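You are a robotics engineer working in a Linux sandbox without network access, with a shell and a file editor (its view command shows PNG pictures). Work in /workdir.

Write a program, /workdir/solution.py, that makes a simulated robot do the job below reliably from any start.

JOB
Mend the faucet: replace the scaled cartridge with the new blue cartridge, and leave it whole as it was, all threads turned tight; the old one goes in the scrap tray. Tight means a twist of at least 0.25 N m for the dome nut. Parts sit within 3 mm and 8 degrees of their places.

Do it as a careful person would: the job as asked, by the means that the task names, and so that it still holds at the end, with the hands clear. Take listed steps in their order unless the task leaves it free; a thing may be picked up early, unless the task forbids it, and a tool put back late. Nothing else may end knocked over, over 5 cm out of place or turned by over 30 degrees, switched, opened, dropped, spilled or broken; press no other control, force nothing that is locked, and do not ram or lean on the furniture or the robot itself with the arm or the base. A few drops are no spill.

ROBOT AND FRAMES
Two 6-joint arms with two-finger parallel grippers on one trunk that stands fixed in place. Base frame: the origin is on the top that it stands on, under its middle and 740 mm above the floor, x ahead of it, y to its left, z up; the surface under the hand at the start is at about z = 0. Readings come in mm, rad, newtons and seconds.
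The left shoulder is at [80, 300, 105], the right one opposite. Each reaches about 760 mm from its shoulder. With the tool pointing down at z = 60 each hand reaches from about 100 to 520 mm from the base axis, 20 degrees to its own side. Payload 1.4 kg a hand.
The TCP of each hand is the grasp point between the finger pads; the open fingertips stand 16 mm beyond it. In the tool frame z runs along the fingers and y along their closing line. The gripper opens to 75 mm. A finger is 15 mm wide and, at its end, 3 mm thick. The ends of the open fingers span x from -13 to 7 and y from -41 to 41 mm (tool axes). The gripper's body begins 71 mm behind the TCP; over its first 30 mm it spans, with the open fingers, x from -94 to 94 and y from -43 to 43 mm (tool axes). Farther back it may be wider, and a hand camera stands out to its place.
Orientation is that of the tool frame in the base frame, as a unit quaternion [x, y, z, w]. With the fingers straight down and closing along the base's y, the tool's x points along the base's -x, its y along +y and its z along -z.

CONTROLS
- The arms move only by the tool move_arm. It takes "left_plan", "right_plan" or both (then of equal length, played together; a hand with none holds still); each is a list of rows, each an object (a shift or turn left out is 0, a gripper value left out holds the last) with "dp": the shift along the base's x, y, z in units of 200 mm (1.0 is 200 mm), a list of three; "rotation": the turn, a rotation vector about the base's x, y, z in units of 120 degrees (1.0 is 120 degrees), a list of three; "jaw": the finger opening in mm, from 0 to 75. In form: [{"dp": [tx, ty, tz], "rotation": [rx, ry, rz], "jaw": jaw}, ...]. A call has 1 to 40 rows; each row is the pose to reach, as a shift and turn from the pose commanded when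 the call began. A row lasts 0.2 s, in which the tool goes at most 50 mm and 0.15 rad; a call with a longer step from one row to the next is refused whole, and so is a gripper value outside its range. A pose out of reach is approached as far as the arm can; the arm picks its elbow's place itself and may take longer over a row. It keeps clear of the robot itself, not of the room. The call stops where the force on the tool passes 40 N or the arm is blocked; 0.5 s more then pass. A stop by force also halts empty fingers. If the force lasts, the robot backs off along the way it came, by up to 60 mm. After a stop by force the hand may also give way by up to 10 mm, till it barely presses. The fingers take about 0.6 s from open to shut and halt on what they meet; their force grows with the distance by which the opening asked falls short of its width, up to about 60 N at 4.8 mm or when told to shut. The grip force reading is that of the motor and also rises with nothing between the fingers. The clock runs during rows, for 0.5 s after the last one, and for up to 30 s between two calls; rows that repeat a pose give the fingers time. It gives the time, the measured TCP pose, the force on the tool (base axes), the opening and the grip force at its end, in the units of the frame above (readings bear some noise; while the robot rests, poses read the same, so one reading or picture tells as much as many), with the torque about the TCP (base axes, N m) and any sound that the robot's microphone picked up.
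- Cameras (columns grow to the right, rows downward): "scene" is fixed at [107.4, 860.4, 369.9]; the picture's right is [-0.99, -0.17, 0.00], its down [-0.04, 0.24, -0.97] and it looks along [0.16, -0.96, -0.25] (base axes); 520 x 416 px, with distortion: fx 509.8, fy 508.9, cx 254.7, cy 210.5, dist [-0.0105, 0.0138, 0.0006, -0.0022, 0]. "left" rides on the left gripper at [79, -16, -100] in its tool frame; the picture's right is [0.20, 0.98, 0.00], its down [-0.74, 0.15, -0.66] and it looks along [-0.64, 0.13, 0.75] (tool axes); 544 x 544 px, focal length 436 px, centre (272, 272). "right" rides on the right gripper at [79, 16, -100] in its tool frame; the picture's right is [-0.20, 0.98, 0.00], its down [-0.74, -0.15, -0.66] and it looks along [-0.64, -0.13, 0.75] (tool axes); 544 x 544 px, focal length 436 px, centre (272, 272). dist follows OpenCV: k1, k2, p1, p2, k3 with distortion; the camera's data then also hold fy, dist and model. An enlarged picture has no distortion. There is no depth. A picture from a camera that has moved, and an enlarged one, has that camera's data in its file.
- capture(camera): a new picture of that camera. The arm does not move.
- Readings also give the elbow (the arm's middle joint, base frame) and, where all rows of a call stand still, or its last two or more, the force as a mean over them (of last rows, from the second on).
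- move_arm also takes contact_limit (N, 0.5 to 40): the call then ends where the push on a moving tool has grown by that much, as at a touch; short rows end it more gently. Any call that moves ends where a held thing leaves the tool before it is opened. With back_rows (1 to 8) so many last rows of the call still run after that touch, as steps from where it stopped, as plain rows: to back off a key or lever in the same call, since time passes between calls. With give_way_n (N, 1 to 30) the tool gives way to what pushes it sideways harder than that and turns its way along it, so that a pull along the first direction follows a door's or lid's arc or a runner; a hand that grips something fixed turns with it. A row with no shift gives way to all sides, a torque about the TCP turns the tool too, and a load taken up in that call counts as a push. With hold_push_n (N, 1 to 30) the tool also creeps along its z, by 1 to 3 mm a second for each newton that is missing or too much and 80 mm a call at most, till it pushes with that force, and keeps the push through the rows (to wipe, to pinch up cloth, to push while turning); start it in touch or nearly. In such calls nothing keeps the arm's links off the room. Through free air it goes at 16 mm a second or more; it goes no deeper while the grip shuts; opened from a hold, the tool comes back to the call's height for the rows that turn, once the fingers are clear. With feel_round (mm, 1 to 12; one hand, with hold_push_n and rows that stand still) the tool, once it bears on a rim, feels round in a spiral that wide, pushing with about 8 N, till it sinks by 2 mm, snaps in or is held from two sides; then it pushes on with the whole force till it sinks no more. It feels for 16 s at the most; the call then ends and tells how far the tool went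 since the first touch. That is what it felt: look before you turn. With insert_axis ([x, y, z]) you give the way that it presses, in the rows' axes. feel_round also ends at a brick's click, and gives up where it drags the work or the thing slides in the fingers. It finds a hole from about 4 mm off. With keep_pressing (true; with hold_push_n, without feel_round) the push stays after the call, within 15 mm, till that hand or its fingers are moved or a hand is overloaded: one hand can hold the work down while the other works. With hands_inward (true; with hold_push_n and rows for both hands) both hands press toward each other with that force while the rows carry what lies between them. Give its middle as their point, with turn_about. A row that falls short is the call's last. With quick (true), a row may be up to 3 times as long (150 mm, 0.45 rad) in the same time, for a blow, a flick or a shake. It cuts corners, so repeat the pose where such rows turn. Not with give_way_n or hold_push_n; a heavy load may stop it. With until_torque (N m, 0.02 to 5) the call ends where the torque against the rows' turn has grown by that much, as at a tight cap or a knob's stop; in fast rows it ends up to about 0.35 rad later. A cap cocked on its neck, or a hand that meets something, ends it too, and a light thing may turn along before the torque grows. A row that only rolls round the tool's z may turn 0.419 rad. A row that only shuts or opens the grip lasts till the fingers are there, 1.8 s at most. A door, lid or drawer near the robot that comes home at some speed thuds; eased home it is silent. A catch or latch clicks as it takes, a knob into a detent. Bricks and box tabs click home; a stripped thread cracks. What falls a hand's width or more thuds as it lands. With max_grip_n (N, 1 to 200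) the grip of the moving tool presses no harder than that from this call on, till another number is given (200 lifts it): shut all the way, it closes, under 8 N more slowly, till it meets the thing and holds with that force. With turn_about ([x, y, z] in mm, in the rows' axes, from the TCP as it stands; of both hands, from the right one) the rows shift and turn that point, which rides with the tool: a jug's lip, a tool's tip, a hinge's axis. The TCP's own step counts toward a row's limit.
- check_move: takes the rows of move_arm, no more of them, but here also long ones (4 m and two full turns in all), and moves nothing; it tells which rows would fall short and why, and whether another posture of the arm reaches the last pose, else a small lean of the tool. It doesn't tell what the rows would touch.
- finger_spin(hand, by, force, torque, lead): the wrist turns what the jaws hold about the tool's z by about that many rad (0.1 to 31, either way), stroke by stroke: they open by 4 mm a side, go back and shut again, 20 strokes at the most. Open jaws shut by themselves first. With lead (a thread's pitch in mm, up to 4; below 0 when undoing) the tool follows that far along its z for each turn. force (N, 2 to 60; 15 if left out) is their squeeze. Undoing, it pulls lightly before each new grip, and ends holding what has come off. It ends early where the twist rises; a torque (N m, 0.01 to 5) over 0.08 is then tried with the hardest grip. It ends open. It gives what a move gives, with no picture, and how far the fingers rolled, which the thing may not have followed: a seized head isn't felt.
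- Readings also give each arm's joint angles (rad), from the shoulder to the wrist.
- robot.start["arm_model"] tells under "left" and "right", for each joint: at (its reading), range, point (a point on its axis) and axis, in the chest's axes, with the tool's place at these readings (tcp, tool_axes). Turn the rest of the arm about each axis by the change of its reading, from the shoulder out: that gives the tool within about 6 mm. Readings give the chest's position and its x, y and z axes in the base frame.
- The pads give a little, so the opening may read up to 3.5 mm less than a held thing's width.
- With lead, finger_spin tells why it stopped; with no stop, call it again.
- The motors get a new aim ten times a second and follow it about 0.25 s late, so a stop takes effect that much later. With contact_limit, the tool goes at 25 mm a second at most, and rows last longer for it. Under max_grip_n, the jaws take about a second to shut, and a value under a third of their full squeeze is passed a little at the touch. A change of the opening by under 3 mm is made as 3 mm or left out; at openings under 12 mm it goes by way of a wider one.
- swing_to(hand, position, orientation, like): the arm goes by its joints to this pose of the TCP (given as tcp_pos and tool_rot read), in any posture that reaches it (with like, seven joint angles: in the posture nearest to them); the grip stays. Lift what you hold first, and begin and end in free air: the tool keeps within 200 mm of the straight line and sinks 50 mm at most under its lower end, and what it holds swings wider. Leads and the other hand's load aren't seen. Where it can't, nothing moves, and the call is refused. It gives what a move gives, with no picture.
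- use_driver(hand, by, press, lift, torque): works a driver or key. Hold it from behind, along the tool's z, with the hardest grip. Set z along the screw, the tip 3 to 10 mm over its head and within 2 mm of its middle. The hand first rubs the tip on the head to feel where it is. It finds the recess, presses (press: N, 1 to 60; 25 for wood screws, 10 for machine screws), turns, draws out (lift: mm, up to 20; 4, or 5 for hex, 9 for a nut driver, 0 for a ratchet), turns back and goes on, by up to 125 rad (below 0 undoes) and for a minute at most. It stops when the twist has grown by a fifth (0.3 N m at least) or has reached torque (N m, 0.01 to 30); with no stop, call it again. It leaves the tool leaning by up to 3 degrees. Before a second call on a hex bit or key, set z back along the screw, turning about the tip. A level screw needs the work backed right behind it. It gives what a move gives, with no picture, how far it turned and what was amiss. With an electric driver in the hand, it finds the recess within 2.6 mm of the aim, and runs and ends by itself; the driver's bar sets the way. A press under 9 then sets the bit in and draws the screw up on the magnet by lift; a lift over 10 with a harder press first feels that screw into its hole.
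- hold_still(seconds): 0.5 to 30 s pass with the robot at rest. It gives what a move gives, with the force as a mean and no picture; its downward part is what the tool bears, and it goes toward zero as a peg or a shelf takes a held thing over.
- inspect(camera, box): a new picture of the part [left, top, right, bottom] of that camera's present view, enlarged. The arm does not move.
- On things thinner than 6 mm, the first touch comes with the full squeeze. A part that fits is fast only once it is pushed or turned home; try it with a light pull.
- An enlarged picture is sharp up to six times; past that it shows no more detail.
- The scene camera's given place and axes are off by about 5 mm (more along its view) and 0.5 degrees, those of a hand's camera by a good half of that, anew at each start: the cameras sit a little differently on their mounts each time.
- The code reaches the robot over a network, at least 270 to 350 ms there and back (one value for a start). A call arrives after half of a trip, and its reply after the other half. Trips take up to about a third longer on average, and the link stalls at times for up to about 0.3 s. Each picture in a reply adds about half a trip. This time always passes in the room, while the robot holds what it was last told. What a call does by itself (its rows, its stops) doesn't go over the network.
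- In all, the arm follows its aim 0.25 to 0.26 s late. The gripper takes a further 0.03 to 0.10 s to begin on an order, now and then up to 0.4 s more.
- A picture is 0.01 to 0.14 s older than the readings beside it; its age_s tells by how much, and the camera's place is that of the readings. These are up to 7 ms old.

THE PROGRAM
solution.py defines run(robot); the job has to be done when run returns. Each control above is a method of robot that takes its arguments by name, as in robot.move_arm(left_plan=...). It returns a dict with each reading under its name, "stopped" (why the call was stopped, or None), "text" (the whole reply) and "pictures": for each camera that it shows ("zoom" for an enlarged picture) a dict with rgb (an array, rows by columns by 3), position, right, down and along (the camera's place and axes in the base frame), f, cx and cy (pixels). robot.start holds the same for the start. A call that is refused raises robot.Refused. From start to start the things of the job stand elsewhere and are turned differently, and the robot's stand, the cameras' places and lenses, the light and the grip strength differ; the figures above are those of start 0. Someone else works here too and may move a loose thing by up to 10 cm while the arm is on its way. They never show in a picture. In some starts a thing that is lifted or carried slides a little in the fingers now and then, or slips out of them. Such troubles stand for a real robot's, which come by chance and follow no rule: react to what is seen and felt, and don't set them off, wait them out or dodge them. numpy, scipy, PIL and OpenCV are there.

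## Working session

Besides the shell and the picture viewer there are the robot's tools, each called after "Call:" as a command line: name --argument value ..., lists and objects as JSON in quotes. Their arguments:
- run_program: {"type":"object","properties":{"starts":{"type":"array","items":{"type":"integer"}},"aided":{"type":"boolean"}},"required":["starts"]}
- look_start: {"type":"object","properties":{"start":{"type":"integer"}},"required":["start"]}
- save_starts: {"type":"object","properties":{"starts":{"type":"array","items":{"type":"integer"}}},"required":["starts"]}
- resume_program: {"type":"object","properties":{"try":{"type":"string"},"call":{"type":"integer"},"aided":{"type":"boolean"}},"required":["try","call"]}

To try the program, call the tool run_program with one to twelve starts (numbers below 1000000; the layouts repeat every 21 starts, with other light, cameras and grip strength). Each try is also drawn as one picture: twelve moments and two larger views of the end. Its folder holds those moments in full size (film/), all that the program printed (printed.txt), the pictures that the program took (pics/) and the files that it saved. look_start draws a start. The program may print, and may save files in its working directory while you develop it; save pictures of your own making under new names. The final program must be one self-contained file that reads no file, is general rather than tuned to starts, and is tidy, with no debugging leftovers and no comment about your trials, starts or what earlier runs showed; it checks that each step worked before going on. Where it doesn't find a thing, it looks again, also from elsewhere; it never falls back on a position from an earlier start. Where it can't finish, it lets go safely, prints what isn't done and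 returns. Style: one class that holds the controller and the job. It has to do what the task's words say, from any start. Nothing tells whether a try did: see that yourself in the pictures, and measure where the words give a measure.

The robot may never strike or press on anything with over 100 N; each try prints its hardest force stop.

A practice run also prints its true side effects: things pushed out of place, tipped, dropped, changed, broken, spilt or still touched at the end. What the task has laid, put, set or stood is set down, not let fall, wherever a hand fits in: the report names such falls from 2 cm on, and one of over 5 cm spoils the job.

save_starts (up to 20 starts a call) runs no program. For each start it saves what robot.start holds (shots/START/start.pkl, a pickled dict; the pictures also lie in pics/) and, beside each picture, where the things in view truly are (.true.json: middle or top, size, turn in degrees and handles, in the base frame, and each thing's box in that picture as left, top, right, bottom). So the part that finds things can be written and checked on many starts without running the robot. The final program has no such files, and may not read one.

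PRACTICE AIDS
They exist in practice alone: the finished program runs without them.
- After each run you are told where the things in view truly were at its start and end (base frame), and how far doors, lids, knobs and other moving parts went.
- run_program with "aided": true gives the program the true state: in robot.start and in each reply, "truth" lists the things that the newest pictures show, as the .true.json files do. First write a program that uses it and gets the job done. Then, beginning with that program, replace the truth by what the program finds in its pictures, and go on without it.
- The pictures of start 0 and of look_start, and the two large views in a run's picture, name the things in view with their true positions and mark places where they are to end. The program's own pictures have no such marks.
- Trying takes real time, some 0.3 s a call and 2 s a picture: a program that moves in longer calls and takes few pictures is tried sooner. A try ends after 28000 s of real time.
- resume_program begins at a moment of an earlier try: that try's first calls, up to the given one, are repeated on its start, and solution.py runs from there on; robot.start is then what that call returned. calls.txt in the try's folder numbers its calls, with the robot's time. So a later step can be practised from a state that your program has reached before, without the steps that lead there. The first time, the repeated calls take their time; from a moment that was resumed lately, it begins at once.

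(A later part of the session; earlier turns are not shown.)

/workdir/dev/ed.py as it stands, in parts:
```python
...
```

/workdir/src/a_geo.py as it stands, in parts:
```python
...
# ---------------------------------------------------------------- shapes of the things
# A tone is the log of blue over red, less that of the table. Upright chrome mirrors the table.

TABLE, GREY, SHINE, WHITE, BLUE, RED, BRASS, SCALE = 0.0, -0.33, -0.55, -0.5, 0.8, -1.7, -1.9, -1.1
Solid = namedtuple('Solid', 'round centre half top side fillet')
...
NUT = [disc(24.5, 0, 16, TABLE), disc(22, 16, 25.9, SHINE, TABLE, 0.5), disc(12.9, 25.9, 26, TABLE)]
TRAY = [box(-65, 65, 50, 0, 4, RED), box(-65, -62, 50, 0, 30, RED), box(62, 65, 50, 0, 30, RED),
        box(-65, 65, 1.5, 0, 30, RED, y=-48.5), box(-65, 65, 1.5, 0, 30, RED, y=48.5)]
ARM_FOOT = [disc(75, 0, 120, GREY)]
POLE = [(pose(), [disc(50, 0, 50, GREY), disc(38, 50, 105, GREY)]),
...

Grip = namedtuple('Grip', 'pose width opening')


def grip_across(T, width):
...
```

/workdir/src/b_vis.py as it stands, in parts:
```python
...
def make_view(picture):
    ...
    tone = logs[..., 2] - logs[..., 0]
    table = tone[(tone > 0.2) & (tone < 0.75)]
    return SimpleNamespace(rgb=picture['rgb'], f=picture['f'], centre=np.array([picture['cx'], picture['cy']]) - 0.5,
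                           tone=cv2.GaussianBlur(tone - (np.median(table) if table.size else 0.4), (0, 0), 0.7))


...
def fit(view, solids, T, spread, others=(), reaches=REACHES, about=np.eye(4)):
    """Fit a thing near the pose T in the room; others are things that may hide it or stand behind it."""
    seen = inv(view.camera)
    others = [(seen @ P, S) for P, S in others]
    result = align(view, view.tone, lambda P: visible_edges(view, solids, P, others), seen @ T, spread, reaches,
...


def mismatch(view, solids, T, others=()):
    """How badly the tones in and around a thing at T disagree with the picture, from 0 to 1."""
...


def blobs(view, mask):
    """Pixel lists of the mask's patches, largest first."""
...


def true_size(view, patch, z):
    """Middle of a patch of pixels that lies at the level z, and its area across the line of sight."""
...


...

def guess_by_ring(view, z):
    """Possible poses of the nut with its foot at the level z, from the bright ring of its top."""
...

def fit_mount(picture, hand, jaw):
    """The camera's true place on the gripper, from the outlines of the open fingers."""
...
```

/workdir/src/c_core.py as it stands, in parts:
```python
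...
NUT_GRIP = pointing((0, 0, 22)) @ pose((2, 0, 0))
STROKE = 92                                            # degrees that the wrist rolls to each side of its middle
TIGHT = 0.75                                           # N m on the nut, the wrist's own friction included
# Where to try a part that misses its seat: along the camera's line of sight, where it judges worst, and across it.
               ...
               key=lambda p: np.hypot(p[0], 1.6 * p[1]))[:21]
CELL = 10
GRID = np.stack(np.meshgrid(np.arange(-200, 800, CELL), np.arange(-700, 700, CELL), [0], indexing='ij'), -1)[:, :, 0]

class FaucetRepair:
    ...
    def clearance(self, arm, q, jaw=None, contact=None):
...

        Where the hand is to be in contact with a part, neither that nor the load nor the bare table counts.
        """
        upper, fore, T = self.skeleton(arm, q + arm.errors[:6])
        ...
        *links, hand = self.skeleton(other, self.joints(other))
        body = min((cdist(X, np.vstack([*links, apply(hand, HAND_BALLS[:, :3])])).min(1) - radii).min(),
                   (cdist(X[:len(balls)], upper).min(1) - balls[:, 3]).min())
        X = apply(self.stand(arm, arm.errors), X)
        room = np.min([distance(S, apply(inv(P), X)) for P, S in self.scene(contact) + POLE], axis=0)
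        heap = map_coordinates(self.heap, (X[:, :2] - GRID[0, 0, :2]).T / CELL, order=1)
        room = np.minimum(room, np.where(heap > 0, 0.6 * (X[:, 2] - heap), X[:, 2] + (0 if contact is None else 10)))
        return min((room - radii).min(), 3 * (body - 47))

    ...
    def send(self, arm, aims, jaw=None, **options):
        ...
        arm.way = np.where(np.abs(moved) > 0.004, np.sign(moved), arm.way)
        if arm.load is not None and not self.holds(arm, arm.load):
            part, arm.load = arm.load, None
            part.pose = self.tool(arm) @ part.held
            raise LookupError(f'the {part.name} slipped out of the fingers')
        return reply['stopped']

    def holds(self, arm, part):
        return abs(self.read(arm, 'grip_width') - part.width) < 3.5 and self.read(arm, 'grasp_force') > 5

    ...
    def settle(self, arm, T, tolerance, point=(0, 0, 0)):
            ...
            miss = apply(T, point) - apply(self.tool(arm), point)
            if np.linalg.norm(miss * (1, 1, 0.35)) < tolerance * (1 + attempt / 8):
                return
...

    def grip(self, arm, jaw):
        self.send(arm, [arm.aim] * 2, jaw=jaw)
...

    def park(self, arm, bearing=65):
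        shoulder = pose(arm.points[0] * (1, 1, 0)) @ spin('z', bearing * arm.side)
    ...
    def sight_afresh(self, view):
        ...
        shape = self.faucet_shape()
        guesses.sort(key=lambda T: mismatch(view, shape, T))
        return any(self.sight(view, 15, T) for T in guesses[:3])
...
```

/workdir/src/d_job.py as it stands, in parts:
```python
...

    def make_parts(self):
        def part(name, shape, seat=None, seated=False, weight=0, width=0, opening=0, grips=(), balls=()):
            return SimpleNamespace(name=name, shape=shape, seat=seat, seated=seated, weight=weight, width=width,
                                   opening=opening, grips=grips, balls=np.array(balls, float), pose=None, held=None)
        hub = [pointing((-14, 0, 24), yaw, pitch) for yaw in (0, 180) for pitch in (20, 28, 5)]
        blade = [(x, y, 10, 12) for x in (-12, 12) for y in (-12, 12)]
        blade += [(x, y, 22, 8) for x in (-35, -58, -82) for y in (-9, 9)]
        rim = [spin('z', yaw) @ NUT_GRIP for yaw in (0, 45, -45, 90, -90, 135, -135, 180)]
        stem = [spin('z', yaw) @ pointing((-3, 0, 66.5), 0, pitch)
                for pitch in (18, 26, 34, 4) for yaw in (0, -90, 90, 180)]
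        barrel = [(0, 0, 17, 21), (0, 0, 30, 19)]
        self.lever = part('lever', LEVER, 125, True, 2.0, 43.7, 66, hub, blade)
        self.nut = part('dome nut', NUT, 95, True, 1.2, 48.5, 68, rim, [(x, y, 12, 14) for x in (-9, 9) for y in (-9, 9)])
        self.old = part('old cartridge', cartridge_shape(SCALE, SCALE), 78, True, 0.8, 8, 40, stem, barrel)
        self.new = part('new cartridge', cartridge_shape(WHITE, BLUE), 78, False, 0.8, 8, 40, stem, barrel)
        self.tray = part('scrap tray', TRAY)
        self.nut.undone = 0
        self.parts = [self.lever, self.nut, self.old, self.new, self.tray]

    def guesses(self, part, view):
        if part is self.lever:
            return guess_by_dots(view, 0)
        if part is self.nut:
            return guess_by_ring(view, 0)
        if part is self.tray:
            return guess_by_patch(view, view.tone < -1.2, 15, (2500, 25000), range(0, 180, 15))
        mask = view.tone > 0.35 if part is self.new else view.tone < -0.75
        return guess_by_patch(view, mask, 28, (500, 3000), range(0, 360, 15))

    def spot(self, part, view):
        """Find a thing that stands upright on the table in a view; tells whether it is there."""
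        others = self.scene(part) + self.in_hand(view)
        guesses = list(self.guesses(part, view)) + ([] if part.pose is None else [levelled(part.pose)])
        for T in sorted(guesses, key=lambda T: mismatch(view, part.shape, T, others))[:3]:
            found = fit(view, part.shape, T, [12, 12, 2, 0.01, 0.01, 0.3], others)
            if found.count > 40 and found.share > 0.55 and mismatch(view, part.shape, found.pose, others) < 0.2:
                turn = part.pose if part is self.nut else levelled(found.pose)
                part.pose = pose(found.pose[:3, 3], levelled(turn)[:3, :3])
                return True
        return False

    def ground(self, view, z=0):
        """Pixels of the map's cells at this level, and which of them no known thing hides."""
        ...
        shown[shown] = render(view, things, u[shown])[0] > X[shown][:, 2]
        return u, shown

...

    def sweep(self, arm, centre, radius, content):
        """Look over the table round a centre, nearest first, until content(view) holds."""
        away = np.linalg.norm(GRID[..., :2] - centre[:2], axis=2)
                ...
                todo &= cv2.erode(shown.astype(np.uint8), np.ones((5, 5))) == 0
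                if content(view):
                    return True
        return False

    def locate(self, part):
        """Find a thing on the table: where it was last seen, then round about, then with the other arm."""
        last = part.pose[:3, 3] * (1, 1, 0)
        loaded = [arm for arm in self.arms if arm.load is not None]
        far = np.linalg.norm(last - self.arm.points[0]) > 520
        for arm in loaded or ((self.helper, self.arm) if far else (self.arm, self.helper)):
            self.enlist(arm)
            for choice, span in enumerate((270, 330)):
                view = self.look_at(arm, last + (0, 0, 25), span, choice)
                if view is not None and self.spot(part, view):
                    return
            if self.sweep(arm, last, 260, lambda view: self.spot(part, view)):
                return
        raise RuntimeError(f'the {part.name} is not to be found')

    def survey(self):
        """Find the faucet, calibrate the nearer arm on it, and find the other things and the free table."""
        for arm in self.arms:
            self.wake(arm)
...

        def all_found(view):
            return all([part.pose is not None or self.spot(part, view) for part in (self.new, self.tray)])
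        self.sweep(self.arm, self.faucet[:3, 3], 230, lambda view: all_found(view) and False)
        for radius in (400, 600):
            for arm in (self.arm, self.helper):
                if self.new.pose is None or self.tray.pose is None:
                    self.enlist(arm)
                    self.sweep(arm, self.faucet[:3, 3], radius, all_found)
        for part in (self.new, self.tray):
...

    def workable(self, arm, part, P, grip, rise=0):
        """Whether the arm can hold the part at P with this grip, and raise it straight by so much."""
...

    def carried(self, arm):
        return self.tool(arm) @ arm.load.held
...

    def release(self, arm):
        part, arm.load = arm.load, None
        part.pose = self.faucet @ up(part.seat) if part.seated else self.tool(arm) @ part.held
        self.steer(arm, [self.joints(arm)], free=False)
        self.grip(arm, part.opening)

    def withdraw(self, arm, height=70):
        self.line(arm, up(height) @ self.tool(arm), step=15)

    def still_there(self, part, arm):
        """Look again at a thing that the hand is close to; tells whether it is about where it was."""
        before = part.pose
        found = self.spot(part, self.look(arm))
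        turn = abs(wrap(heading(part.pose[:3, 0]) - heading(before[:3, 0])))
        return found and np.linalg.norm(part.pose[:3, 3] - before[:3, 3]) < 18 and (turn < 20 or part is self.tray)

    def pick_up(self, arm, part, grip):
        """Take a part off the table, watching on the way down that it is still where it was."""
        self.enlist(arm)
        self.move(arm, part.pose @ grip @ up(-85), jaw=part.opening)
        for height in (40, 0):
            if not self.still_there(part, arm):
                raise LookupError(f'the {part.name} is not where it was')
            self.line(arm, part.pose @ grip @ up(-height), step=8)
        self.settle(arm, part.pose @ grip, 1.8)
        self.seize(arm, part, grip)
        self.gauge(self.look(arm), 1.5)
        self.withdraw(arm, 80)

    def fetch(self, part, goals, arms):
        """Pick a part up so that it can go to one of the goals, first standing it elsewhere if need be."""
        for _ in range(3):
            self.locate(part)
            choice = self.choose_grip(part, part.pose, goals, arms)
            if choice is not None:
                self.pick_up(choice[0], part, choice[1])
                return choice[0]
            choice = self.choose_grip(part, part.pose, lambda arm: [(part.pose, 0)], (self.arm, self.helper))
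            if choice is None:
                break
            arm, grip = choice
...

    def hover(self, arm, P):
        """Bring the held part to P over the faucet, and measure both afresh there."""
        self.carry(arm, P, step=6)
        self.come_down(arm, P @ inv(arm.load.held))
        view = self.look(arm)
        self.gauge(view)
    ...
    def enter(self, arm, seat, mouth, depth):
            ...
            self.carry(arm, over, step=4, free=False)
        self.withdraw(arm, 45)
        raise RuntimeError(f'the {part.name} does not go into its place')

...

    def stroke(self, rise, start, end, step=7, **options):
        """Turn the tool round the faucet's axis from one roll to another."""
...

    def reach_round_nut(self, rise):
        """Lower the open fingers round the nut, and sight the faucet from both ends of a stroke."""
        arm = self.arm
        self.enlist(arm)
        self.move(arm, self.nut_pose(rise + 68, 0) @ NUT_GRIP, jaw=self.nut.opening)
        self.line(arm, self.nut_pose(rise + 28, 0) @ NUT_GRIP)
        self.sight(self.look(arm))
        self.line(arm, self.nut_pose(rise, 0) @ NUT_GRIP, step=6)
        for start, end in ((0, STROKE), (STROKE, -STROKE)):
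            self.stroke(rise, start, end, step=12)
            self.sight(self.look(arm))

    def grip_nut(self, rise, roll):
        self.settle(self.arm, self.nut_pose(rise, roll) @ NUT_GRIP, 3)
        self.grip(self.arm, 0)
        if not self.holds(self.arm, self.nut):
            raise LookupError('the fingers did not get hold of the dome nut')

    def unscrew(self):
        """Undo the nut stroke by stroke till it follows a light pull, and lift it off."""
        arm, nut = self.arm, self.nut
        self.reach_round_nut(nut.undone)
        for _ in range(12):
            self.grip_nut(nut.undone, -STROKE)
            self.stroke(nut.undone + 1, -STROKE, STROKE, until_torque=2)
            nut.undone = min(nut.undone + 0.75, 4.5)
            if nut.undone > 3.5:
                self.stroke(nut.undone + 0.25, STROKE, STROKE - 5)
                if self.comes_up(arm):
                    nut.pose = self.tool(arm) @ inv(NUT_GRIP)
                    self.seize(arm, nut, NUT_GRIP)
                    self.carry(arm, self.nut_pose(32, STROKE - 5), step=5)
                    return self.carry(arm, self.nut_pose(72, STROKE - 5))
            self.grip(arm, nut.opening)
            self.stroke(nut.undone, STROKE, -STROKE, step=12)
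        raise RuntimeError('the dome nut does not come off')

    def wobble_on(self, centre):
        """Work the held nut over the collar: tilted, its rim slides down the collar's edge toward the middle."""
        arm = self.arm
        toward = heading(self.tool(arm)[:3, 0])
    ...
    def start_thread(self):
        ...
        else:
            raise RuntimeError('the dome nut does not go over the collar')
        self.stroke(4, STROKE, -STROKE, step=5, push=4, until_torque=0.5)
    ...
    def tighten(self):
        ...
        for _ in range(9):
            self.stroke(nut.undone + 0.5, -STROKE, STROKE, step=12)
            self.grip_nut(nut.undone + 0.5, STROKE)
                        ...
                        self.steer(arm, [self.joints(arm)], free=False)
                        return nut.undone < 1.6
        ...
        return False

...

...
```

```bash
cd /workdir/dev; cat > p3.py <<'EOF'
from ed import *
sub(G, "0.8, -1.7, -1.9, -1.1", "0.8, -2.1, -1.9, -1.1")
sub(G, "# A tone is the log of blue over red, less that of the table. Upright chrome mirrors the table.",
       "# A tone is the log of blue over red, less that of the table, and lower still for a pure red.\n# Chrome shows its top tone where it mirrors the room, and its side tone where it mirrors the table.")
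span(G, "TRAY = [box", "ARM_FOOT", '''TRAY = ([box(-62, 62, 47, 0, 4, RED)] + [box(x - 1.5, x + 1.5, 42, 0, 30, RED) for x in (-63.5, 63.5)]
        + [box(-57, 57, 1.5, 0, 30, RED, y=y) for y in (-48.5, 48.5)]
        + [disc(4, 0, 30, RED, x=x, y=y) for x in (-59.5, 59.5) for y in (-44.5, 44.5)])
''')
sub(V, "    table = tone[(tone > 0.2) & (tone < 0.75)]\n", "    table = tone[(tone > 0.2) & (tone < 0.75)]\n    tone += 1.5 * np.minimum(logs[..., 1] - logs[..., 0] + 0.45, 0)\n")
span(V, "def mismatch(", "def blobs(", '''def window(view, solids, T, count):
    """A grid of pixels over a thing at T and a little beyond it, and the area that each stands for."""
    u = project(view, apply(inv(view.camera) @ T, corners([s._replace(half=s.half * (1.2, 1.2, 1)) for s in solids])))
    low, high = np.clip([u.min(0), u.max(0)], -300, 850)
    return np.stack(np.meshgrid(*np.linspace(low, high, count).T), -1).reshape(-1, 2), np.prod(high - low) / count ** 2


def depict(view, things, u):
    """As render, for things whose poses are given in the room."""
    seen = inv(view.camera)
    return render(view, [(seen @ T, solids) for T, solids in things], u)


def compare(view, solids, T, others=()):
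    """How badly the picture disagrees with a thing at T, from 0 to 1, and how many pixels the thing explains."""
    u, area = window(view, solids, T, 36)
    tone, free = lookup(view, view.tone, u)
    if free.mean() < 0.4:
        return 1.0, 0.0
    (depth, own), (behind, other) = depict(view, [(T, solids)], u[free]), depict(view, others, u[free])
    present, absent = (np.minimum(((np.maximum(tone[free], RED) - model) / 0.7) ** 2, 1)
                       for model in (np.where(depth < behind, own, other), other))
    return present.mean(), area * (absent - present).sum()


''')
span(V, "def guess_by_ring(", "def fit_mount(", '''def guess_by_patch(view, part, poses, others):
    """These poses of a part, shifted onto each patch of its colour that the other things do not explain."""
    def coloured(tone):
        return (tone > part.tones[0]) & (tone < part.tones[1])
    size = np.array(view.tone.shape[::-1])
    u = np.stack(np.meshgrid(*[np.arange(2, n, 4) for n in size]), -1)
    known = coloured(depict(view, others, u.reshape(-1, 2))[1]).reshape(u.shape[:2]).astype(np.uint8)
    mask = cv2.morphologyEx(coloured(view.tone).astype(np.uint8), cv2.MORPH_OPEN, np.ones((3, 3)))
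    mask[cv2.resize(cv2.dilate(known, np.ones((5, 5))), size) > 0] = 0
    patches = [(patch, *true_size(view, patch, 20)) for patch in blobs(view, mask > 0, 15)]
    for patch, middle, _ in [p for p in patches if part.areas[0] < p[2] < part.areas[1]][:4]:
        for T in poses:
            T = pose(middle * (1, 1, 0)) @ T
            for _ in range(3):
                u = window(view, part.shape, T, 28)[0]
                u = u[lookup(view, view.tone, u)[1]]
                depth, tone = depict(view, [(T, part.shape)], u)
                u = u[coloured(tone) & (depth < depict(view, others[-1:], u)[0])]
                T = pose(middle - on_plane(view, u.mean(0), 20)[0]) @ T if len(u) else T
            yield T


''')
span(V, "def blobs(", "def true_size", '''def blobs(view, mask, bridge=1):
    """Pixel lists of the mask's patches, largest first; patches nearer than bridge count as one."""
    mask = (mask & view.free).astype(np.uint8)
    labels = cv2.connectedComponents(cv2.dilate(mask, np.ones((bridge, bridge))))[1] * mask
    areas = np.bincount(labels.ravel())[1:]
    return [np.argwhere(labels == i + 1)[:, ::-1] for i in np.argsort(-areas)[:40] if areas[i] > 3]


''')
# core
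sub(C, "guesses.sort(key=lambda T: mismatch(view, shape, T))", "guesses.sort(key=lambda T: compare(view, shape, T)[0])")
sub(C, "TIGHT = 0.75 ", "GENTLE, FIRM = 18, 200                                 # limits of the grip in N: to carry, and to work\nTIGHT = 0.75 ")
sub(C, '''        Where the hand is to be in contact with a part, neither that nor the load nor the bare table counts.
''', '''        In planning for contact with a part, neither that part nor the load nor the other arm counts,
        and the fingers may come down to the table.
''')
sub(C, '''        body = min((cdist(X, np.vstack([*links, apply(hand, HAND_BALLS[:, :3])])).min(1) - radii).min(),
                   (cdist(X[:len(balls)], upper).min(1) - balls[:, 3]).min())
''', '''        links = np.vstack([*links, apply(hand, HAND_BALLS[:, :3])])[:None if contact is None else 3]
        body = min((cdist(X, links).min(1) - radii).min(), (cdist(X[:len(balls)], upper).min(1) - balls[:, 3]).min())
''')
sub(C, '''        room = np.minimum(room, np.where(heap > 0, 0.6 * (X[:, 2] - heap), X[:, 2] + (0 if contact is None else 10)))
''', '''        height = X[:, 2] + (contact is not None) * np.where(np.arange(len(X)) < 2 * len(finger), 7, 2)
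        room = np.minimum(room, np.where(heap > 0, 0.6 * (X[:, 2] - heap), height))
''')
sub(C, '''        if arm.load is not None and not self.holds(arm, arm.load):
            part, arm.load = arm.load, None
            part.pose = self.tool(arm) @ part.held
''', '''        if arm.load is not None and not self.holds(arm, arm.load.grip):
            part, arm.load = arm.load, None
            part.pose, part.lost = self.tool(arm) @ part.held, True
''')
sub(C, '''    def holds(self, arm, part):
        return abs(self.read(arm, 'grip_width') - part.width) < 3.5 and''', '''    def holds(self, arm, grip):
        return -4 < self.read(arm, 'grip_width') - grip.width < 5 and''')
sub(C, "if np.linalg.norm(miss * (1, 1, 0.35)) < tolerance * (1 + attempt / 8):", "if np.linalg.norm(miss / (tolerance, tolerance, max(tolerance, 2.5))) < 1 + attempt / 8:")
span(C, "    def grip(self, arm, jaw):", "    def park(", '''    def grip(self, arm, jaw, force=FIRM):
        self.send(arm, [arm.aim] * 2, jaw=jaw, max_grip_n=force)

    def swing(self, arm, q):
        """Go to these joint readings in free air; after this the commanded pose is known."""
        T = self.chain(arm, q)[0]
        self.call('swing_to', hand=arm.hand, position=T[:3, 3].tolist(), like=np.insert(q, 2, 0).tolist(),
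                  orientation=Rotation.from_matrix(T[:3, :3]).as_quat().tolist())
        arm.aim = q

    def wake(self, arm):
        self.swing(arm, self.reach(arm, pointing(arm.points[0] * (1, 1, 0) + (240, 0, 240), 0, 27)))
        self.grip(arm, 0)

''')
# job
span(D, "    def make_parts(self):", "    def ground(", '''    def make_parts(self):
        def part(name, shape, tones, areas, rests, grips=(), balls=(), weight=0, seat=None):
            return SimpleNamespace(name=name, shape=shape, tones=tones, areas=areas, rests=rests, grips=grips,
                                   balls=np.array(balls, float), weight=weight, seat=seat, seated=False, lost=False,
                                   pose=None, held=None, grip=None)

        def movable(name, shape, tones, areas, core, turns, tools, width, balls, weight, seat):
            rests = resting(shape[0], core, turns)
            grips = [[grip_across(T, width) for T in tools]] + grips_when_fallen(shape[0], core, rests)
            return part(name, shape, tones, areas, rests, grips, balls, weight, seat)
        chrome = (-1.0, -0.25)
        hub = [pointing((-14, 0, 24), yaw, pitch) for yaw in (0, 180) for pitch in (20, 28, 5)]
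        hub += [pointing((0, 0, 24), yaw, 5) @ spin('x', lean) for yaw in (0, 180) for lean in (12, -12)]
        blade = [(x, y, 12, 13) for x in (-12, 12) for y in (-12, 12)]
        blade += [(x, y, 22, 8) for x in (-35, -58, -82) for y in (-9, 9)]
        self.lever = movable('lever', LEVER, chrome, (500, 5500), (-4, 0, 13), [spin('x', a) for a in (180, 90, -90)],
                             hub, 44, blade, 2.0, 125)
        rim = [spin('z', yaw) @ NUT_GRIP @ spin('y', pitch) for pitch in (0, 25) for yaw in (0, 45, -45, 90, -90, 135, -135, 180)]
        self.nut = movable('dome nut', NUT, chrome, (250, 2500), (0, 0, 13), [spin('x', 180)],
                           rim, 48.5, [(x, y, 13, 14) for x in (-9, 9) for y in (-9, 9)], 1.2, 95)
        stem = [spin('z', yaw) @ pointing((-3, 0, 66.5), 0, pitch)
                for pitch in (18, 26, 34, 4) for yaw in (0, -90, 90, 180)]
        self.old, self.new = (movable(name, shape, tones, (500, 3000), (0, 0, 25), [],
                                      stem, 8.5, [(0, 0, 17, 20), (0, 0, 30, 19), (0, 0, 55, 10)], 0.8, 78)
                              for name, shape, tones in (('old cartridge', cartridge_shape(SCALE, SCALE), (-1.7, -0.7)),
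                                                         ('new cartridge', cartridge_shape(WHITE, BLUE), (0.35, 9))))
        self.tray = part('scrap tray', TRAY, (-9, -1.5), (2500, 25000), [pose()])
        self.lever.seated = self.nut.seated = self.old.seated = True
        self.nut.undone = 0
        self.parts = [self.lever, self.nut, self.old, self.new, self.tray]

    def rest_of(self, part, P):
        """Which of its ways to rest a part at P is nearest to."""
        return int(np.argmax([rest[2, :3] @ P[2, :3] for rest in part.rests]))

    def on_faucet(self, P):
        return P[2, 3] > 60 and np.linalg.norm((P - self.faucet)[:2, 3]) < 40

    def guesses(self, part, view, others):
        """Poses worth trying; only a part that was lost sight of may lie other than upright."""
        turns = [spin('z', yaw) for yaw in range(0, 180 if part is self.tray else 360, 15)]
        poses = [turn @ rest for rest in part.rests[:None if part.lost else 1]
                 for turn in turns[:1 if part is self.nut and abs(rest[2, 2]) > 0.5 else None]]
        guesses = list(guess_by_patch(view, part, poses, others))
        if part is self.lever:
            guesses += guess_by_dots(view, 0)
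        if part.lost:
            guesses += [self.faucet @ up(part.seat + rise) @ turn for rise in (3, 11, 19, 29) for turn in turns]
        return guesses

    def refine(self, part, view, T, others):
        """Fit a part that rests near the pose T."""
        spread = [12, 12, 4, 0.06, 0.06, 0.3] if part.lost else [12, 12, 2, 0.01, 0.01, 0.3]
        found = fit(view, part.shape, T, spread, others, about=inv(part.rests[self.rest_of(part, T)]))
        found.sound = found.count > 40 and found.share > 0.55
        return found

    def spot(self, part, view):
        """Find a thing in a view; tells whether it is there."""
        others = self.scene(part) + self.in_hand(view)
        guesses = [(compare(view, part.shape, T, others)[1], T) for T in self.guesses(part, view, others)]
        guesses = [T for gain, T in sorted(guesses, key=lambda g: -g[0])[:5] if gain > 0]
        best = 0
        for T in guesses + ([] if part.pose is None else [part.pose]):
            found = self.refine(part, view, T, others)
            mismatch, gain = compare(view, part.shape, found.pose, others)
            if found.sound and mismatch < 0.2 and gain * found.share > best:
                best, part.pose = gain * found.share, found.pose
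        if best and part is self.nut and abs(part.pose[2, 2]) > 0.5:
            turn = self.bearing(self.arm, part.pose) - heading(part.pose[:3, 0])
            part.pose = part.pose @ spin('z', turn * np.sign(part.pose[2, 2]))
        return best > 0

''')
span(D, "        seen = inv(view.camera)\n        X = apply(seen, GRID", "        return u, shown", '''        X = apply(inv(view.camera), GRID + (0, 0, z))
        u = project(view, X)
        shown = lookup(view, view.tone, u)[1] & (X[..., 2] > 0) & (np.linalg.norm(X, axis=2) < 700)
        shown[shown] = depict(view, self.scene() + self.in_hand(view) + POLE, u[shown])[0] > X[shown][:, 2]
''')
span(D, "    def locate(self, part):", "    def survey", '''    def locate(self, part):
        """Find a loose thing: where it was last seen, then round about, then with the other arm."""
        last = part.pose[:3, 3] * (1, 1, 0) + (0, 0, 90 if self.on_faucet(part.pose) else 25)
        loaded = [arm for arm in self.arms if arm.load is not None]
        far = np.linalg.norm(last - self.arm.points[0]) > 520
        for radius in (200, 420):
            for arm in loaded or ((self.helper, self.arm) if far else (self.arm, self.helper)):
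                self.enlist(arm)
                for choice, span in enumerate((270, 330) if radius == 200 else ()):
                    view = self.look_at(arm, last, span, choice)
                    if view is not None and self.spot(part, view):
                        return
                if self.sweep(arm, last, radius, lambda view: self.spot(part, view)):
                    return self.spot(part, self.look_at(arm, part.pose[:3, 3], 270) or self.look(arm))
                part.lost = part is not self.tray
        raise RuntimeError(f'the {part.name} is not to be found')

''')
span(D, "        def all_found(view):", "        for radius in (400, 600)", '''        def all_found(view):
            return all([part.pose is not None or self.spot(part, view) for part in (self.new, self.tray)])
        for view in self.sweep(self.arm, self.faucet[:3, 3], 230):
            all_found(view)
''')
sub(D, "self.sweep(arm, self.faucet[:3, 3], radius, all_found)", "any(map(all_found, self.sweep(arm, self.faucet[:3, 3], radius)))")
sub(D, "if self.sweep(arm, last, radius, lambda view: self.spot(part, view)):", "if any(self.spot(part, view) for view in self.sweep(arm, last, radius)):")
sub(D, '''    def sweep(self, arm, centre, radius, content):
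        """Look over the table round a centre, nearest first, until content(view) holds."""''', '''    def sweep(self, arm, centre, radius):
        """Views that cover the table round a centre, nearest first, each taken when it is asked for."""''')
sub(D, '''                if content(view):
                    return True
        return False
''', '''                yield view
''')
span(D, "    def workable(self, arm", "    def carried(self, arm):", '''    def workable(self, arm, part, P, grip, rise=20):
        """Whether the arm can hold the part at P with this grip, and raise it straight by so much."""
        q = self.reach(arm, P @ grip.pose, 0.06)
        return (q is not None and self.reach(arm, up(rise) @ P @ grip.pose, 0.04) is not None
                and self.reach_leaning(arm, P @ grip.pose @ up(-70)) is not None
                and self.clearance(arm, q, grip.opening, contact=part) > 6)

    def holds_at(self, part, P, arms, grips=slice(None)):
        """The arms and grips with which the part can be taken from P, the best first."""
        return ((arm, grip) for arm in arms for grip in part.grips[self.rest_of(part, P)][grips]
                if self.workable(arm, part, P, grip, 42 if self.on_faucet(P) else 20))

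    def choose_grip(self, part, P, goals, arms):
        """An arm and a grip that serve both at P and at one of the poses and rises of goals(arm), or None."""
        for arm, grip in self.holds_at(part, P, arms):
            if any(self.rest_of(part, goal) == self.rest_of(part, P) and self.workable(arm, part, goal, grip, rise)
                   for goal, rise in goals(arm)):
                return arm, grip
        return None

    def room_for(self, arm, part, grip, rest=0, suits=lambda P: True, taker=None):
        """A pose to set the part down at, on bare table near the faucet and away from other things, or None."""
        taker = taker or arm
        room = CELL * cv2.distanceTransform((self.clear & (self.heap == 0)).astype(np.uint8), cv2.DIST_L2, 5)
        for T, solids in self.scene(part) + POLE:
            room = np.minimum(room, distance(solids, apply(inv(T), GRID.reshape(-1, 3) + (0, 0, 5))).reshape(room.shape))
        strain = sum(np.abs(np.linalg.norm(GRID[..., :2] - a.points[0, :2], axis=2) - 280) ** 2 for a in (arm, taker))
        score = np.minimum(room, 125) - 0.25 * np.linalg.norm(GRID - self.faucet[:3, 3], axis=2) - strain / 700
        balls = apply(part.rests[rest], part.balls[:, :3])
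        middle = pose(-balls.mean(0) * (1, 1, 0))
        extent = 25 + np.linalg.norm(apply(middle, balls)[:, :2], axis=1).max()
        score[room < extent] = -np.inf
        for _ in range(25):
            cell = np.unravel_index(score.argmax(), score.shape)
            if score[cell] == -np.inf:
                break
            away = np.linalg.norm(GRID - GRID[cell], axis=2)
            score[away < 35] = -np.inf
            handy = pose(GRID[cell]) @ spin('z', self.bearing(taker, pose(GRID[cell])))
            places = [handy @ spin('z', yaw) @ middle @ part.rests[rest] for yaw in TURNS]
            P = next((P for P in places if self.workable(arm, part, P, grip, 25) and suits(P)), None)
            if P is not None and (arm.load is not None or self.is_bare(arm, GRID[cell], away < extent, part)):
                return P
        return None

    def is_bare(self, arm, point, cells, part):
        """Look whether these cells of the map are bare table, but for the part itself."""
        self.enlist(arm)
        view = self.look_at(arm, point, 300)
        if view is None:
            return False
        cells = cells & (distance(part.shape, apply(inv(part.pose), GRID.reshape(-1, 3))).reshape(cells.shape) > 25)
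        shown, bare = (x[cells] for x in self.chart(view))
        return shown.sum() >= 0.7 * len(shown) and bare.sum() >= 0.95 * shown.sum()

    def place_for(self, arm, part, grip):
        place = self.room_for(arm, part, grip)
        if place is None:
            raise RuntimeError(f'there is no room to set the {part.name} down')
        return place

    def gauge(self, view):
        """Measure how the part lies in the fingers, in whose plane it may have slid or turned."""
        part, tool = view.arm.load, view.camera @ inv(self.eye(view.arm))
        found = fit(view, part.shape, tool @ part.held, [2.5, 1, 2.5, 0.006, 0.025, 0.012], self.scene(),
                    REACHES[1:], inv(part.held))
        if found.count > 30 and found.share > 0.45 and part is not self.nut:
            part.held = inv(tool) @ found.pose

    def seize(self, arm, part, grip, force):
        """Shut the fingers, which centres the part between them, and note how it is held."""
        self.grip(arm, 0, force)
        if not self.holds(arm, grip):
            raise LookupError(f'the fingers did not get hold of the {part.name}')
        slid = untwist(inv(self.tool(arm)) @ part.pose @ grip.pose) * (1, 0, 1, 0, 1, 0)
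        arm.load, part.grip, part.held = part, grip, twist(slid) @ inv(grip.pose)
        part.seated = part.lost = False

''')
span(D, "    def release(self, arm):", "    def hover(", '''    def release(self, arm):
        part, arm.load = arm.load, None
        part.pose = self.faucet @ up(part.seat) if part.seated else self.tool(arm) @ part.held
        self.steer(arm, [self.joints(arm)], free=False)
        self.grip(arm, part.grip.opening)

    def withdraw(self, arm, height=70, **options):
        self.line(arm, up(height) @ self.tool(arm), step=15, **options)

    def still_there(self, part, arm):
        """Look again at a thing that the hand is close to; tells whether it is about where it was."""
        view, before = self.look(arm), part.pose
        others = self.scene(part) + self.in_hand(view)
        found = self.refine(part, view, before, others)
        if found.sound:
            part.pose = found.pose
        mismatch, gain = compare(view, part.shape, part.pose, others)
        return np.linalg.norm((part.pose - before)[:3, 3]) < 18 and (found.sound or mismatch < 0.1 and gain > 0)

    def pick_up(self, arm, part, grip):
        """Take a loose part, watching on the way down that it is still where it was."""
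        self.enlist(arm)
        self.move(arm, part.pose @ grip.pose @ up(-85), jaw=grip.opening)
        for height in (40, 0):
            if not self.still_there(part, arm):
                raise LookupError(f'the {part.name} is not where it was')
            self.line(arm, part.pose @ grip.pose @ up(-height), step=8)
        self.settle(arm, part.pose @ grip.pose, 1.8)
        self.seize(arm, part, grip, GENTLE)
        self.gauge(self.look(arm))
        self.withdraw(arm, 70)

    def relay(self, part, serves, taker):
        """Set a loose part down anew: a quarter turn nearer to upright, or else where the next step can be made."""
        def suits(P):
            return serves(P) or self.rest_of(part, P) and any(self.holds_at(part, P, [taker], TURNING))
        rest, arms = self.rest_of(part, part.pose), (self.arm, self.helper)
        for goal, grips in [(next_rest(rest), TURNING)] * (rest > 0) + [(rest, slice(None))]:
            for arm, grip in self.holds_at(part, part.pose, arms, grips):
                place = self.room_for(arm, part, grip, goal, suits, taker)
                if place is not None:
                    self.pick_up(arm, part, grip)
                    return self.set_down(arm, place)
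        raise RuntimeError(f'the {part.name} lies where no hand can take it')

    def fetch(self, part, goals, arms):
        """Pick a part up so that it can go to one of the goals, first turning or shifting it if need be."""
        for _ in range(7):
            self.locate(part)
            choice = self.choose_grip(part, part.pose, goals, arms)
            if choice is not None:
                self.pick_up(choice[0], part, choice[1])
                return choice[0]
            self.relay(part, lambda P: self.choose_grip(part, P, goals, arms), arms[0])
        raise RuntimeError(f'the {part.name} cannot be brought into a handy position')

    def set_down(self, arm, P):
        """Stand the held part at P: lower it till the table takes it, and let go."""
        part = arm.load
        self.move(arm, up(60) @ P @ inv(part.held))
        self.gauge(self.look(arm))
        self.carry(arm, up(14) @ P, step=12)
        self.settle(arm, up(14) @ P @ inv(part.held), 5)
        lag = self.carried(arm)[2, 3] - P[2, 3] - 14
        for depth in (-5, -10, -15, -20):
            self.carry(arm, up(depth) @ P, step=4, free=False)
            if self.carried(arm)[2, 3] - P[2, 3] - depth > np.clip(lag, -1, 2) + 3:
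                break
        self.release(arm)
        index = self.rest_of(part, P)
        part.pose, part.lost = levelled(part.pose @ inv(part.rests[index])) @ part.rests[index], index > 0
        self.line(arm, self.tool(arm) @ up(-40))
        self.withdraw(arm, 50)

    def take_from_seat(self, arm, part, grip, height):
        """Pull the lever or the cartridge straight up and off the faucet."""
        self.enlist(arm)
        self.move(arm, part.pose @ grip.pose @ up(-55), jaw=grip.opening)
        self.sight(self.look(arm))
        self.line(arm, part.pose @ grip.pose, step=8)
        self.sight(self.look(arm))
        self.settle(arm, part.pose @ grip.pose, 1.5)
        self.seize(arm, part, grip, FIRM)
        for pull in (0, 10, 20):
            self.carry(arm, up(height) @ part.pose, step=4, free=False, push=-pull)
            if self.carried(arm)[2, 3] > part.seat + height - 12:
                return self.withdraw(arm, 22, max_grip_n=GENTLE)
        part.seated = True
        self.release(arm)
        raise LookupError(f'the {part.name} does not come off')

''')
sub(D, "        self.come_down(arm, P @ inv(arm.load.held))\n", "        self.come_down(arm, P @ inv(arm.load.held))\n")
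sub(D, "        self.carry(arm, P, step=6)\n", "        self.carry(arm, P, step=6, max_grip_n=FIRM)\n")
sub(D, '''        self.withdraw(arm, 45)
        raise RuntimeError(f'the {part.name} does not go into its place')''', '''        raise LookupError(f'the {part.name} does not go into its place')''')
sub(C, "CELL = 10\n", "TURNS = sorted(range(-150, 181, 30), key=abs)\nCELL = 10\n")
sub(G, "Grip = namedtuple('Grip', 'pose width opening')\n", "Grip = namedtuple('Grip', 'pose width opening')\nTURNING = slice(6)                                     # those grips of a fallen part that allow a quarter turn\n")
span(D, "    def reach_round_nut(self, rise):", "    def wobble_on", '''    def reach_round_nut(self, rise):
        """Lower the open fingers round the nut, and sight the faucet from both ends of a stroke."""
        arm = self.arm
        self.enlist(arm)
        self.move(arm, self.nut_pose(rise + 68, 0) @ NUT_GRIP, jaw=NUT_HOLD.opening)
        self.line(arm, self.nut_pose(rise + 28, 0) @ NUT_GRIP)
        self.sight(self.look(arm))
        self.line(arm, self.nut_pose(rise + 3, 0) @ NUT_GRIP, step=6)
        for start, end in ((0, STROKE), (STROKE, -STROKE)):
            self.stroke(rise + 3, start, end, step=12)
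            self.sight(self.look(arm))

    def check_nut(self):
        away = np.linalg.norm((self.tool(self.arm) @ inv(NUT_GRIP) - self.faucet)[:2, 3])
        if away > 9 or not self.holds(self.arm, NUT_HOLD):
            raise LookupError('the fingers have no proper hold of the dome nut')

    def grip_nut(self, rise, roll):
        self.settle(self.arm, self.nut_pose(rise, roll) @ NUT_GRIP, 3)
        self.grip(self.arm, 0)
        self.check_nut()

    def unscrew(self):
        """Undo the nut stroke by stroke till it follows a light pull, and lift it off."""
        arm, nut = self.arm, self.nut
        self.reach_round_nut(nut.undone)
        for _ in range(12):
            self.grip_nut(nut.undone, -STROKE)
            self.stroke(nut.undone + 1, -STROKE, STROKE, until_torque=2 if nut.undone < 3 else 0.6)
            nut.undone = min(nut.undone + 0.75, 4.5)
            self.check_nut()
            if nut.undone > 3.5 and self.comes_up(arm):
                nut.pose = self.tool(arm) @ inv(NUT_GRIP)
                self.seize(arm, nut, NUT_HOLD, FIRM)
                above = pose(self.faucet[:3, 3]) @ spin('z', heading(nut.pose[:3, 0]))
                self.carry(arm, up(nut.seat + 32) @ above, step=5)
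                return self.carry(arm, up(nut.seat + 72) @ above, max_grip_n=GENTLE)
            self.grip(arm, NUT_HOLD.opening)
            self.stroke(nut.undone + 1.5, self.roll(), -STROKE, step=12)
        raise RuntimeError('the dome nut does not come off')

''')
sub(D, "    def stroke(self, rise", '''    def roll(self):
        return wrap(heading((self.tool(self.arm) @ inv(NUT_GRIP))[:3, 0]) - self.bearing(self.arm, self.faucet))

    def stroke(self, rise''')
sub(C, "STROKE = 92 ", "NUT_HOLD = grip_across(NUT_GRIP, 48.5)\nSTROKE = 92 ")
sub(D, "            raise RuntimeError('the dome nut does not go over the collar')", "            raise LookupError('the dome nut does not go over the collar')")
sub(D, '''            self.stroke(nut.undone + 0.5, -STROKE, STROKE, step=12)''', '''            self.stroke(nut.undone + 2, self.roll(), STROKE, step=12)''')
sub(D, '''                        return nut.undone < 1.6
            self.grip(arm, nut.opening)''', '''                        return nut.undone < 1.6
            self.check_nut()
            self.grip(arm, NUT_HOLD.opening)''')
span(D, "    def remove_lever(self):", None, '''    def clear_faucet(self, part):
        """Take a part that has dropped back onto the faucet off it again."""
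        if self.on_faucet(part.pose):
            self.locate(part)
        if self.on_faucet(part.pose):
            self.relay(part, lambda P: True, self.arm)

    def remove_lever(self):
        arm, lever = self.arm, self.lever
        if lever.seated:
            place = self.place_for(arm, lever, lever.grips[0][0])
            self.take_from_seat(arm, lever, lever.grips[0][0], 34)
            self.set_down(arm, place)
        self.clear_faucet(lever)

    def remove_nut(self):
        if self.nut.seated:
            place = self.place_for(self.arm, self.nut, NUT_HOLD)
            self.unscrew()
            self.set_down(self.arm, place)
        self.clear_faucet(self.nut)

    def tray_places(self, arm, leans=(0, 12)):
        """Poses for the old cartridge in the tray: lying, or standing with its foot swung outward to reach farther."""
        middle = pose(self.tray.pose[:3, 3] * (1, 1, 0) + (0, 0, 4)) @ spin('z', self.bearing(arm, self.tray.pose))
        standing = [middle @ pose((-lean / 2, 0, 0.3 * lean)) @ spin('y', -lean) @ spin('z', yaw)
                    for lean in leans for yaw in TURNS]
        return [(P, 35) for P in standing + [middle @ spin('z', yaw) @ self.old.rests[1] for yaw in TURNS]]

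    def in_tray(self):
        x, y, z = apply(inv(self.tray.pose) @ self.old.pose, (0, 0, 25))
        return abs(x) < 55 and abs(y) < 40 and z < 40

    def scrap_old(self):
        old, arms = self.old, (self.arm, self.helper)
        self.locate(self.tray)
        if old.seated:
            arm, grip = self.choose_grip(old, old.pose, self.tray_places, arms) or (self.arm, old.grips[0][0])
            self.take_from_seat(arm, old, grip, 40)
        elif self.in_tray():
            return
        else:
            arm = self.fetch(old, self.tray_places, arms)
        for _ in range(4):
            grip, seen = old.grip._replace(pose=inv(old.held)), self.tray.pose
            place = next((P for P, rise in self.tray_places(arm, (0, 12, 22))
                          if self.rest_of(old, P) == self.rest_of(old, old.pose) and self.workable(arm, old, P, grip, rise)), None)
            if place is None:
                break
            self.move(arm, up(55) @ place @ grip.pose @ up(-35))
            if self.still_there(self.tray, arm):
                self.set_down(arm, pose((self.tray.pose - seen)[:3, 3] * (1, 1, 0)) @ place)
                old.lost = True
                self.locate(old)
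                if self.in_tray():
                    return
                break
            self.locate(self.tray)
        raise LookupError('the old cartridge did not get into the scrap tray')

    def insert_new(self):
        arm, new = self.arm, self.new
        seat = self.faucet @ up(new.seat)
        self.fetch(new, lambda arm: [(seat, 42)], [arm])
        self.move(arm, up(60) @ seat @ inv(new.held))
        self.hover(arm, up(58) @ seat)
        seat = self.enter(arm, seat, 29, 10)
        for yaw in (0, 4, -4, 8, -8):
            self.carry(arm, seat @ spin('z', yaw), step=3, free=False, push=6)
            if self.carried(arm)[2, 3] < new.seat + 3:
                self.carry(arm, seat, free=False, push=14)
                new.seated = True
                self.release(arm)
                return self.withdraw(arm, 45)
        raise LookupError('the key of the new cartridge does not go into its slot')

    def refit_nut(self):
        arm, nut = self.arm, self.nut
        if nut.seated:
            self.reach_round_nut(nut.undone)
        else:
            self.fetch(nut, lambda arm: [(self.nut_pose(0, roll), 25) for roll in (0, 120, 240)], [arm])
            self.start_thread()
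        tight = self.tighten()
        self.grip(arm, NUT_HOLD.opening)
        self.withdraw(arm, 30)
        self.withdraw(arm, 45)
        if not tight:
            self.remove_nut()
            raise LookupError('the dome nut did not run down its thread')

    def refit_lever(self):
        arm, lever = self.arm, self.lever
        seat = self.faucet @ up(lever.seat)
        self.fetch(lever, lambda arm: [(seat, 32)], [arm])
        self.move(arm, up(50) @ seat @ inv(lever.held))
        self.hover(arm, up(48) @ seat)
        seat = self.enter(arm, seat, 19, 10)
        for push in (8, 18, 25, 32, 40):
            self.carry(arm, seat, step=3, free=False, push=push)
            if (self.heard or push > 30) and not self.comes_up(arm):
                lever.seated = True
                self.release(arm)
                return self.withdraw(arm, 55)
        raise LookupError('the lever does not click on')

    def recover(self):
        """After a slip or a miss: set down what is held, raise the hands, and look for what has dropped."""
        for arm in self.arms:
            part = arm.load
            if part is not None:
                if self.on_faucet(self.carried(arm)):
                    self.line(arm, up(150 - min(self.carried(arm)[2, 3], 130)) @ self.tool(arm), step=5, max_grip_n=GENTLE)
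                grip, rest = part.grip._replace(pose=inv(part.held)), self.rest_of(part, part.pose)
                place = self.room_for(arm, part, grip, rest)
                if place is None:
                    raise RuntimeError(f'there is no room to set the {part.name} down')
                self.set_down(arm, place)
            elif self.tool(arm)[2, 3] < 200:
                self.grip(arm, 70)
                self.withdraw(arm, 70)
                self.swing(arm, self.joints(arm))
        for part in self.parts:
            if part.lost and not (part is self.old and self.in_tray()):
                self.locate(part)

    def work(self):
        self.survey()
        for step in (self.remove_lever, self.remove_nut, self.scrap_old, self.insert_new, self.refit_nut, self.refit_lever):
            for attempts_left in range(5, -1, -1):
                try:
                    step()
                    break
                except LookupError as trouble:
                    if not attempts_left:
                        raise RuntimeError(trouble)
                    self.recover()
        self.park(self.arm)
''')
sub(Z, "round(float(mismatch(view, p.shape, f.pose, self.scene(p) + self.in_hand(view))), 2)) for f in FITS[k:]], (p.pose[:3, 3], self.error(p, p.pose)) if r else '')",
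       "self.rest_of(p, f.pose), round(float(compare(view, p.shape, f.pose, self.scene(p) + self.in_hand(view))[0]), 2)) for f in sorted(FITS[k:], key=lambda f: -f.count)[:2]], (p.pose[:3, 3], self.rest_of(p, p.pose), self.error(p, p.pose)) if r else '')")
sub(Z, "    def gauge(self, view, *a, **k):", '''    def still_there(self, p, arm):
        r = super().still_there(p, arm); f = FITS[-1]
        say(f'  there {self.n} {p.name} {r} {f.count} {f.share:.2f}', self.error(p, p.pose))
        return r
    def gauge(self, view, *a, **k):''')
sub(Z, "not in ('pose', 'held', 'seated', 'undone')", "not in ('pose', 'held', 'seated', 'undone', 'lost', 'grip')")
sub(Z, "        for p in d['parts']: p.shape = None\n", "        for p in d['parts']: p.shape = p.grips = None; p.grip = p.grip and tuple(p.grip)\n")
sub(Z, "    j.robot, j.reply,", "    for p in j.parts: p.grip = p.grip and Grip(*p.grip)\n    j.robot, j.reply,")
span(Z, "    def error(self, p, T):", "    def sight(", '''    def error(self, p, T):
        t = self.true(p)
        if t is None or not hasattr(self, 'F0'): return ''
        T = self.F0 @ inv(self.faucet) @ T
        if t[1] > 20:
            c = {'lever': (-33, 0, 13.5), 'dome nut': (0, 0, 13)}.get(p.name, (-1.5, 0, 33))
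            return f"err {apply(T, c) - self.truth[NAMES[p.name]]['centre']} tilt {tilt(T):.0f}/{t[1]}"
        e = show(T, t[0]); return f'err {e[:3]} yaw {e[5]:.0f} tilt {tilt(T):.0f}/{t[1]}'
''')
EOF
python3 p3.py; cat > r5.py <<'EOF'
from off import *
import time
def trial(run, name, ns=None, lost=False, tags=None):
    j, L = load(run); p = getattr(j, name)
    tn = {'lever': 'lever handle', 'nut': 'dome nut', 'old': 'scaled cartridge', 'new': 'blue cartridge', 'tray': 'scrap tray'}[name]
    F0 = np.array(L['views'][2]['truth']['dome nut']['centre'])
    for r in L['views']:
        if (ns and r['n'] not in ns) or (tags and r['tag'] not in tags) or r['faucet'] is None: continue
        v = view_of(j, L, r['n']); p.lost = lost; p.pose = None; p.seated = False
        t0 = time.time(); ok = j.spot(p, v); t = r['truth'].get(tn)
        c = {'lever': (-33, 0, 13.5), 'nut': (0, 0, 13), 'tray': (0, 0, 15)}.get(name, (-1.5, 0, 33))
        if t is None or 'centre' not in t: continue
        P = np.array(t['centre']) + (j.faucet[:3, 3] - F0) * (1, 1, 0)
        u = project(v, apply(inv(v.camera), P)); vis = lookup(v, v.tone, u[None])[1][0]
        if ok or vis: print(run[-8:], r['n'], name, 'vis' if vis else 'hid', ok, f'{time.time() - t0:.1f}s', (j.rest_of(p, p.pose), t['tilt'], apply(p.pose, c) - P) if ok else '')
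if __name__ == '__main__':
    trial('025_start3', 'lever', lost=True, tags=['recover'])
    trial('025_start5', 'old', lost=True, tags=['recover'])
    trial('028_start1', 'lever', lost=True, tags=['recover'])
    trial('025_start0', 'nut', [192, 194, 196], lost=True)
    trial('025_start3', 'old', range(100, 135), lost=True, tags=['room_for', 'locate'])
    trial('028_start4', 'tray', tags=['survey', 'locate'])
    trial('028_start4', 'new', tags=['survey'])
EOF
python3 r5.py
```

```text
5_start3 390 lever vis False 2.1s 
5_start3 392 lever vis True 2.1s (4, 90, array([-3.4,  4.1,  2.1]))
5_start3 394 lever vis False 1.6s 
5_start5 151 old vis True 1.3s (1, 90, array([-12.6,  12.2,   3.1]))
5_start5 153 old vis True 1.3s (1, 90, array([-12.1,  11.2,   3.8]))
5_start5 155 old vis True 0.9s (1, 90, array([-15.1,   9.5,   3.1]))
8_start1 63 lever vis False 0.1s 
8_start1 65 lever vis False 0.2s 
5_start0 192 nut vis True 0.9s (0, 0, array([ 0.6, -3.1,  0.1]))
5_start0 194 nut vis True 1.3s (0, 0, array([-0.1, -0.2, -0.3]))
5_start0 196 nut vis True 1.1s (0, 0, array([-1.1, -2.2, -0.4]))
5_start3 104 old vis False 0.1s 
8_start4 25 tray vis True 0.6s (0, 0, array([-5.6, -4.9, -0.1]))
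8_start4 29 tray vis True 0.8s (0, 0, array([-4. , -8.3, -4. ]))
8_start4 112 tray vis True 1.1s (0, 0, array([ 1.5, -0.4,  0.3]))
8_start4 116 tray vis True 1.0s (0, 0, array([ 1.6, -0.4,  1.1]))
8_start4 118 tray vis True 0.9s (0, 0, array([ 4.1, -4.1, -4.1]))
8_start4 122 tray vis True 1.1s (0, 0, array([ 1.1, -2.4, -1.6]))
8_start4 126 tray vis True 1.0s (0, 0, array([ 1.5, -0.3,  1. ]))
8_start4 128 tray vis True 0.9s (0, 0, array([ 6.9,  5.3, -4.2]))
8_start4 13 new vis True 0.8s (0, 0, array([-2.3,  5.4, -2.6]))
8_start4 23 new vis False 0.0s 
8_start4 35 new vis True 1.0s (0, 0, array([-0.3,  4.1, -1.5]))
```

```bash
cd /workdir/dev; cat > r6.py <<'EOF'
from off import *
ims = []
def best(run, n, name):
    j, L = load(run); v = view_of(j, L, n); p = getattr(j, name); p.lost = True; p.pose = None; p.seated = False
    others = j.scene(p) + j.in_hand(v)
    gs = sorted([(compare(v, p.shape, T, others)[1], T) for T in j.guesses(p, v, others)], key=lambda g: -g[0])[:5]
    fs = [j.refine(p, v, T, others) for g, T in gs]
    cs = [compare(v, p.shape, f.pose, others) for f in fs]
    print(run, n, [(j.rest_of(p, f.pose), f.count, round(float(f.share), 2), round(float(c[0]), 2), int(c[1]), int(g[0])) for f, c, g in zip(fs, cs, gs)])
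    f = fs[int(np.argmax([f.share * c[1] for f, c in zip(fs, cs)]))]
    u = project(v, apply(inv(v.camera) @ f.pose, p.balls[:, :3].mean(0))).astype(int); u = np.clip(u, 90, 454)
    ims.append(draw(v, [f], (u[0] - 90, u[1] - 90, u[0] + 90, u[1] + 90), k=2))
if __name__ == '__main__':
    for a in (('025_start3', 390, 'lever'), ('025_start3', 392, 'lever'), ('025_start3', 394, 'lever'), ('025_start5', 151, 'old')): best(*a)
    cv2.imwrite('/tmp/a.png', np.hstack(ims))
EOF
python3 r6.py
```

```text
025_start3 390 [(4, 98, 0.54, 0.01, 678, 371), (4, 97, 0.53, 0.01, 678, 291), (3, 44, 0.21, 0.04, 280, 213), (3, 49, 0.23, 0.04, 280, 182), (3, 24, 0.13, 0.06, 194, 65)]
025_start3 392 [(4, 72, 0.66, 0.01, 1235, 1070), (3, 54, 0.31, 0.04, 652, 691), (4, 72, 0.66, 0.01, 1246, 350), (1, 6, 0.1, 0.08, 359, 290), (3, 39, 0.22, 0.05, 561, 251)]
025_start3 394 [(4, 84, 0.47, 0.04, 962, 252), (4, 87, 0.48, 0.06, 767, 191), (1, 3, 0.06, 1.0, 0, 0), (0, 0, 0.0, 1.0, 0, 0), (0, 0, 0.0, 1.0, 0, 0)]
025_start5 151 [(1, 165, 0.89, 0.11, 1556, 1424), (1, 164, 0.89, 0.11, 1528, 1279), (1, 163, 0.89, 0.11, 1554, 1132), (1, 118, 0.6, 0.16, 1178, 1076), (1, 120, 0.61, 0.16, 1187, 1023)]
```

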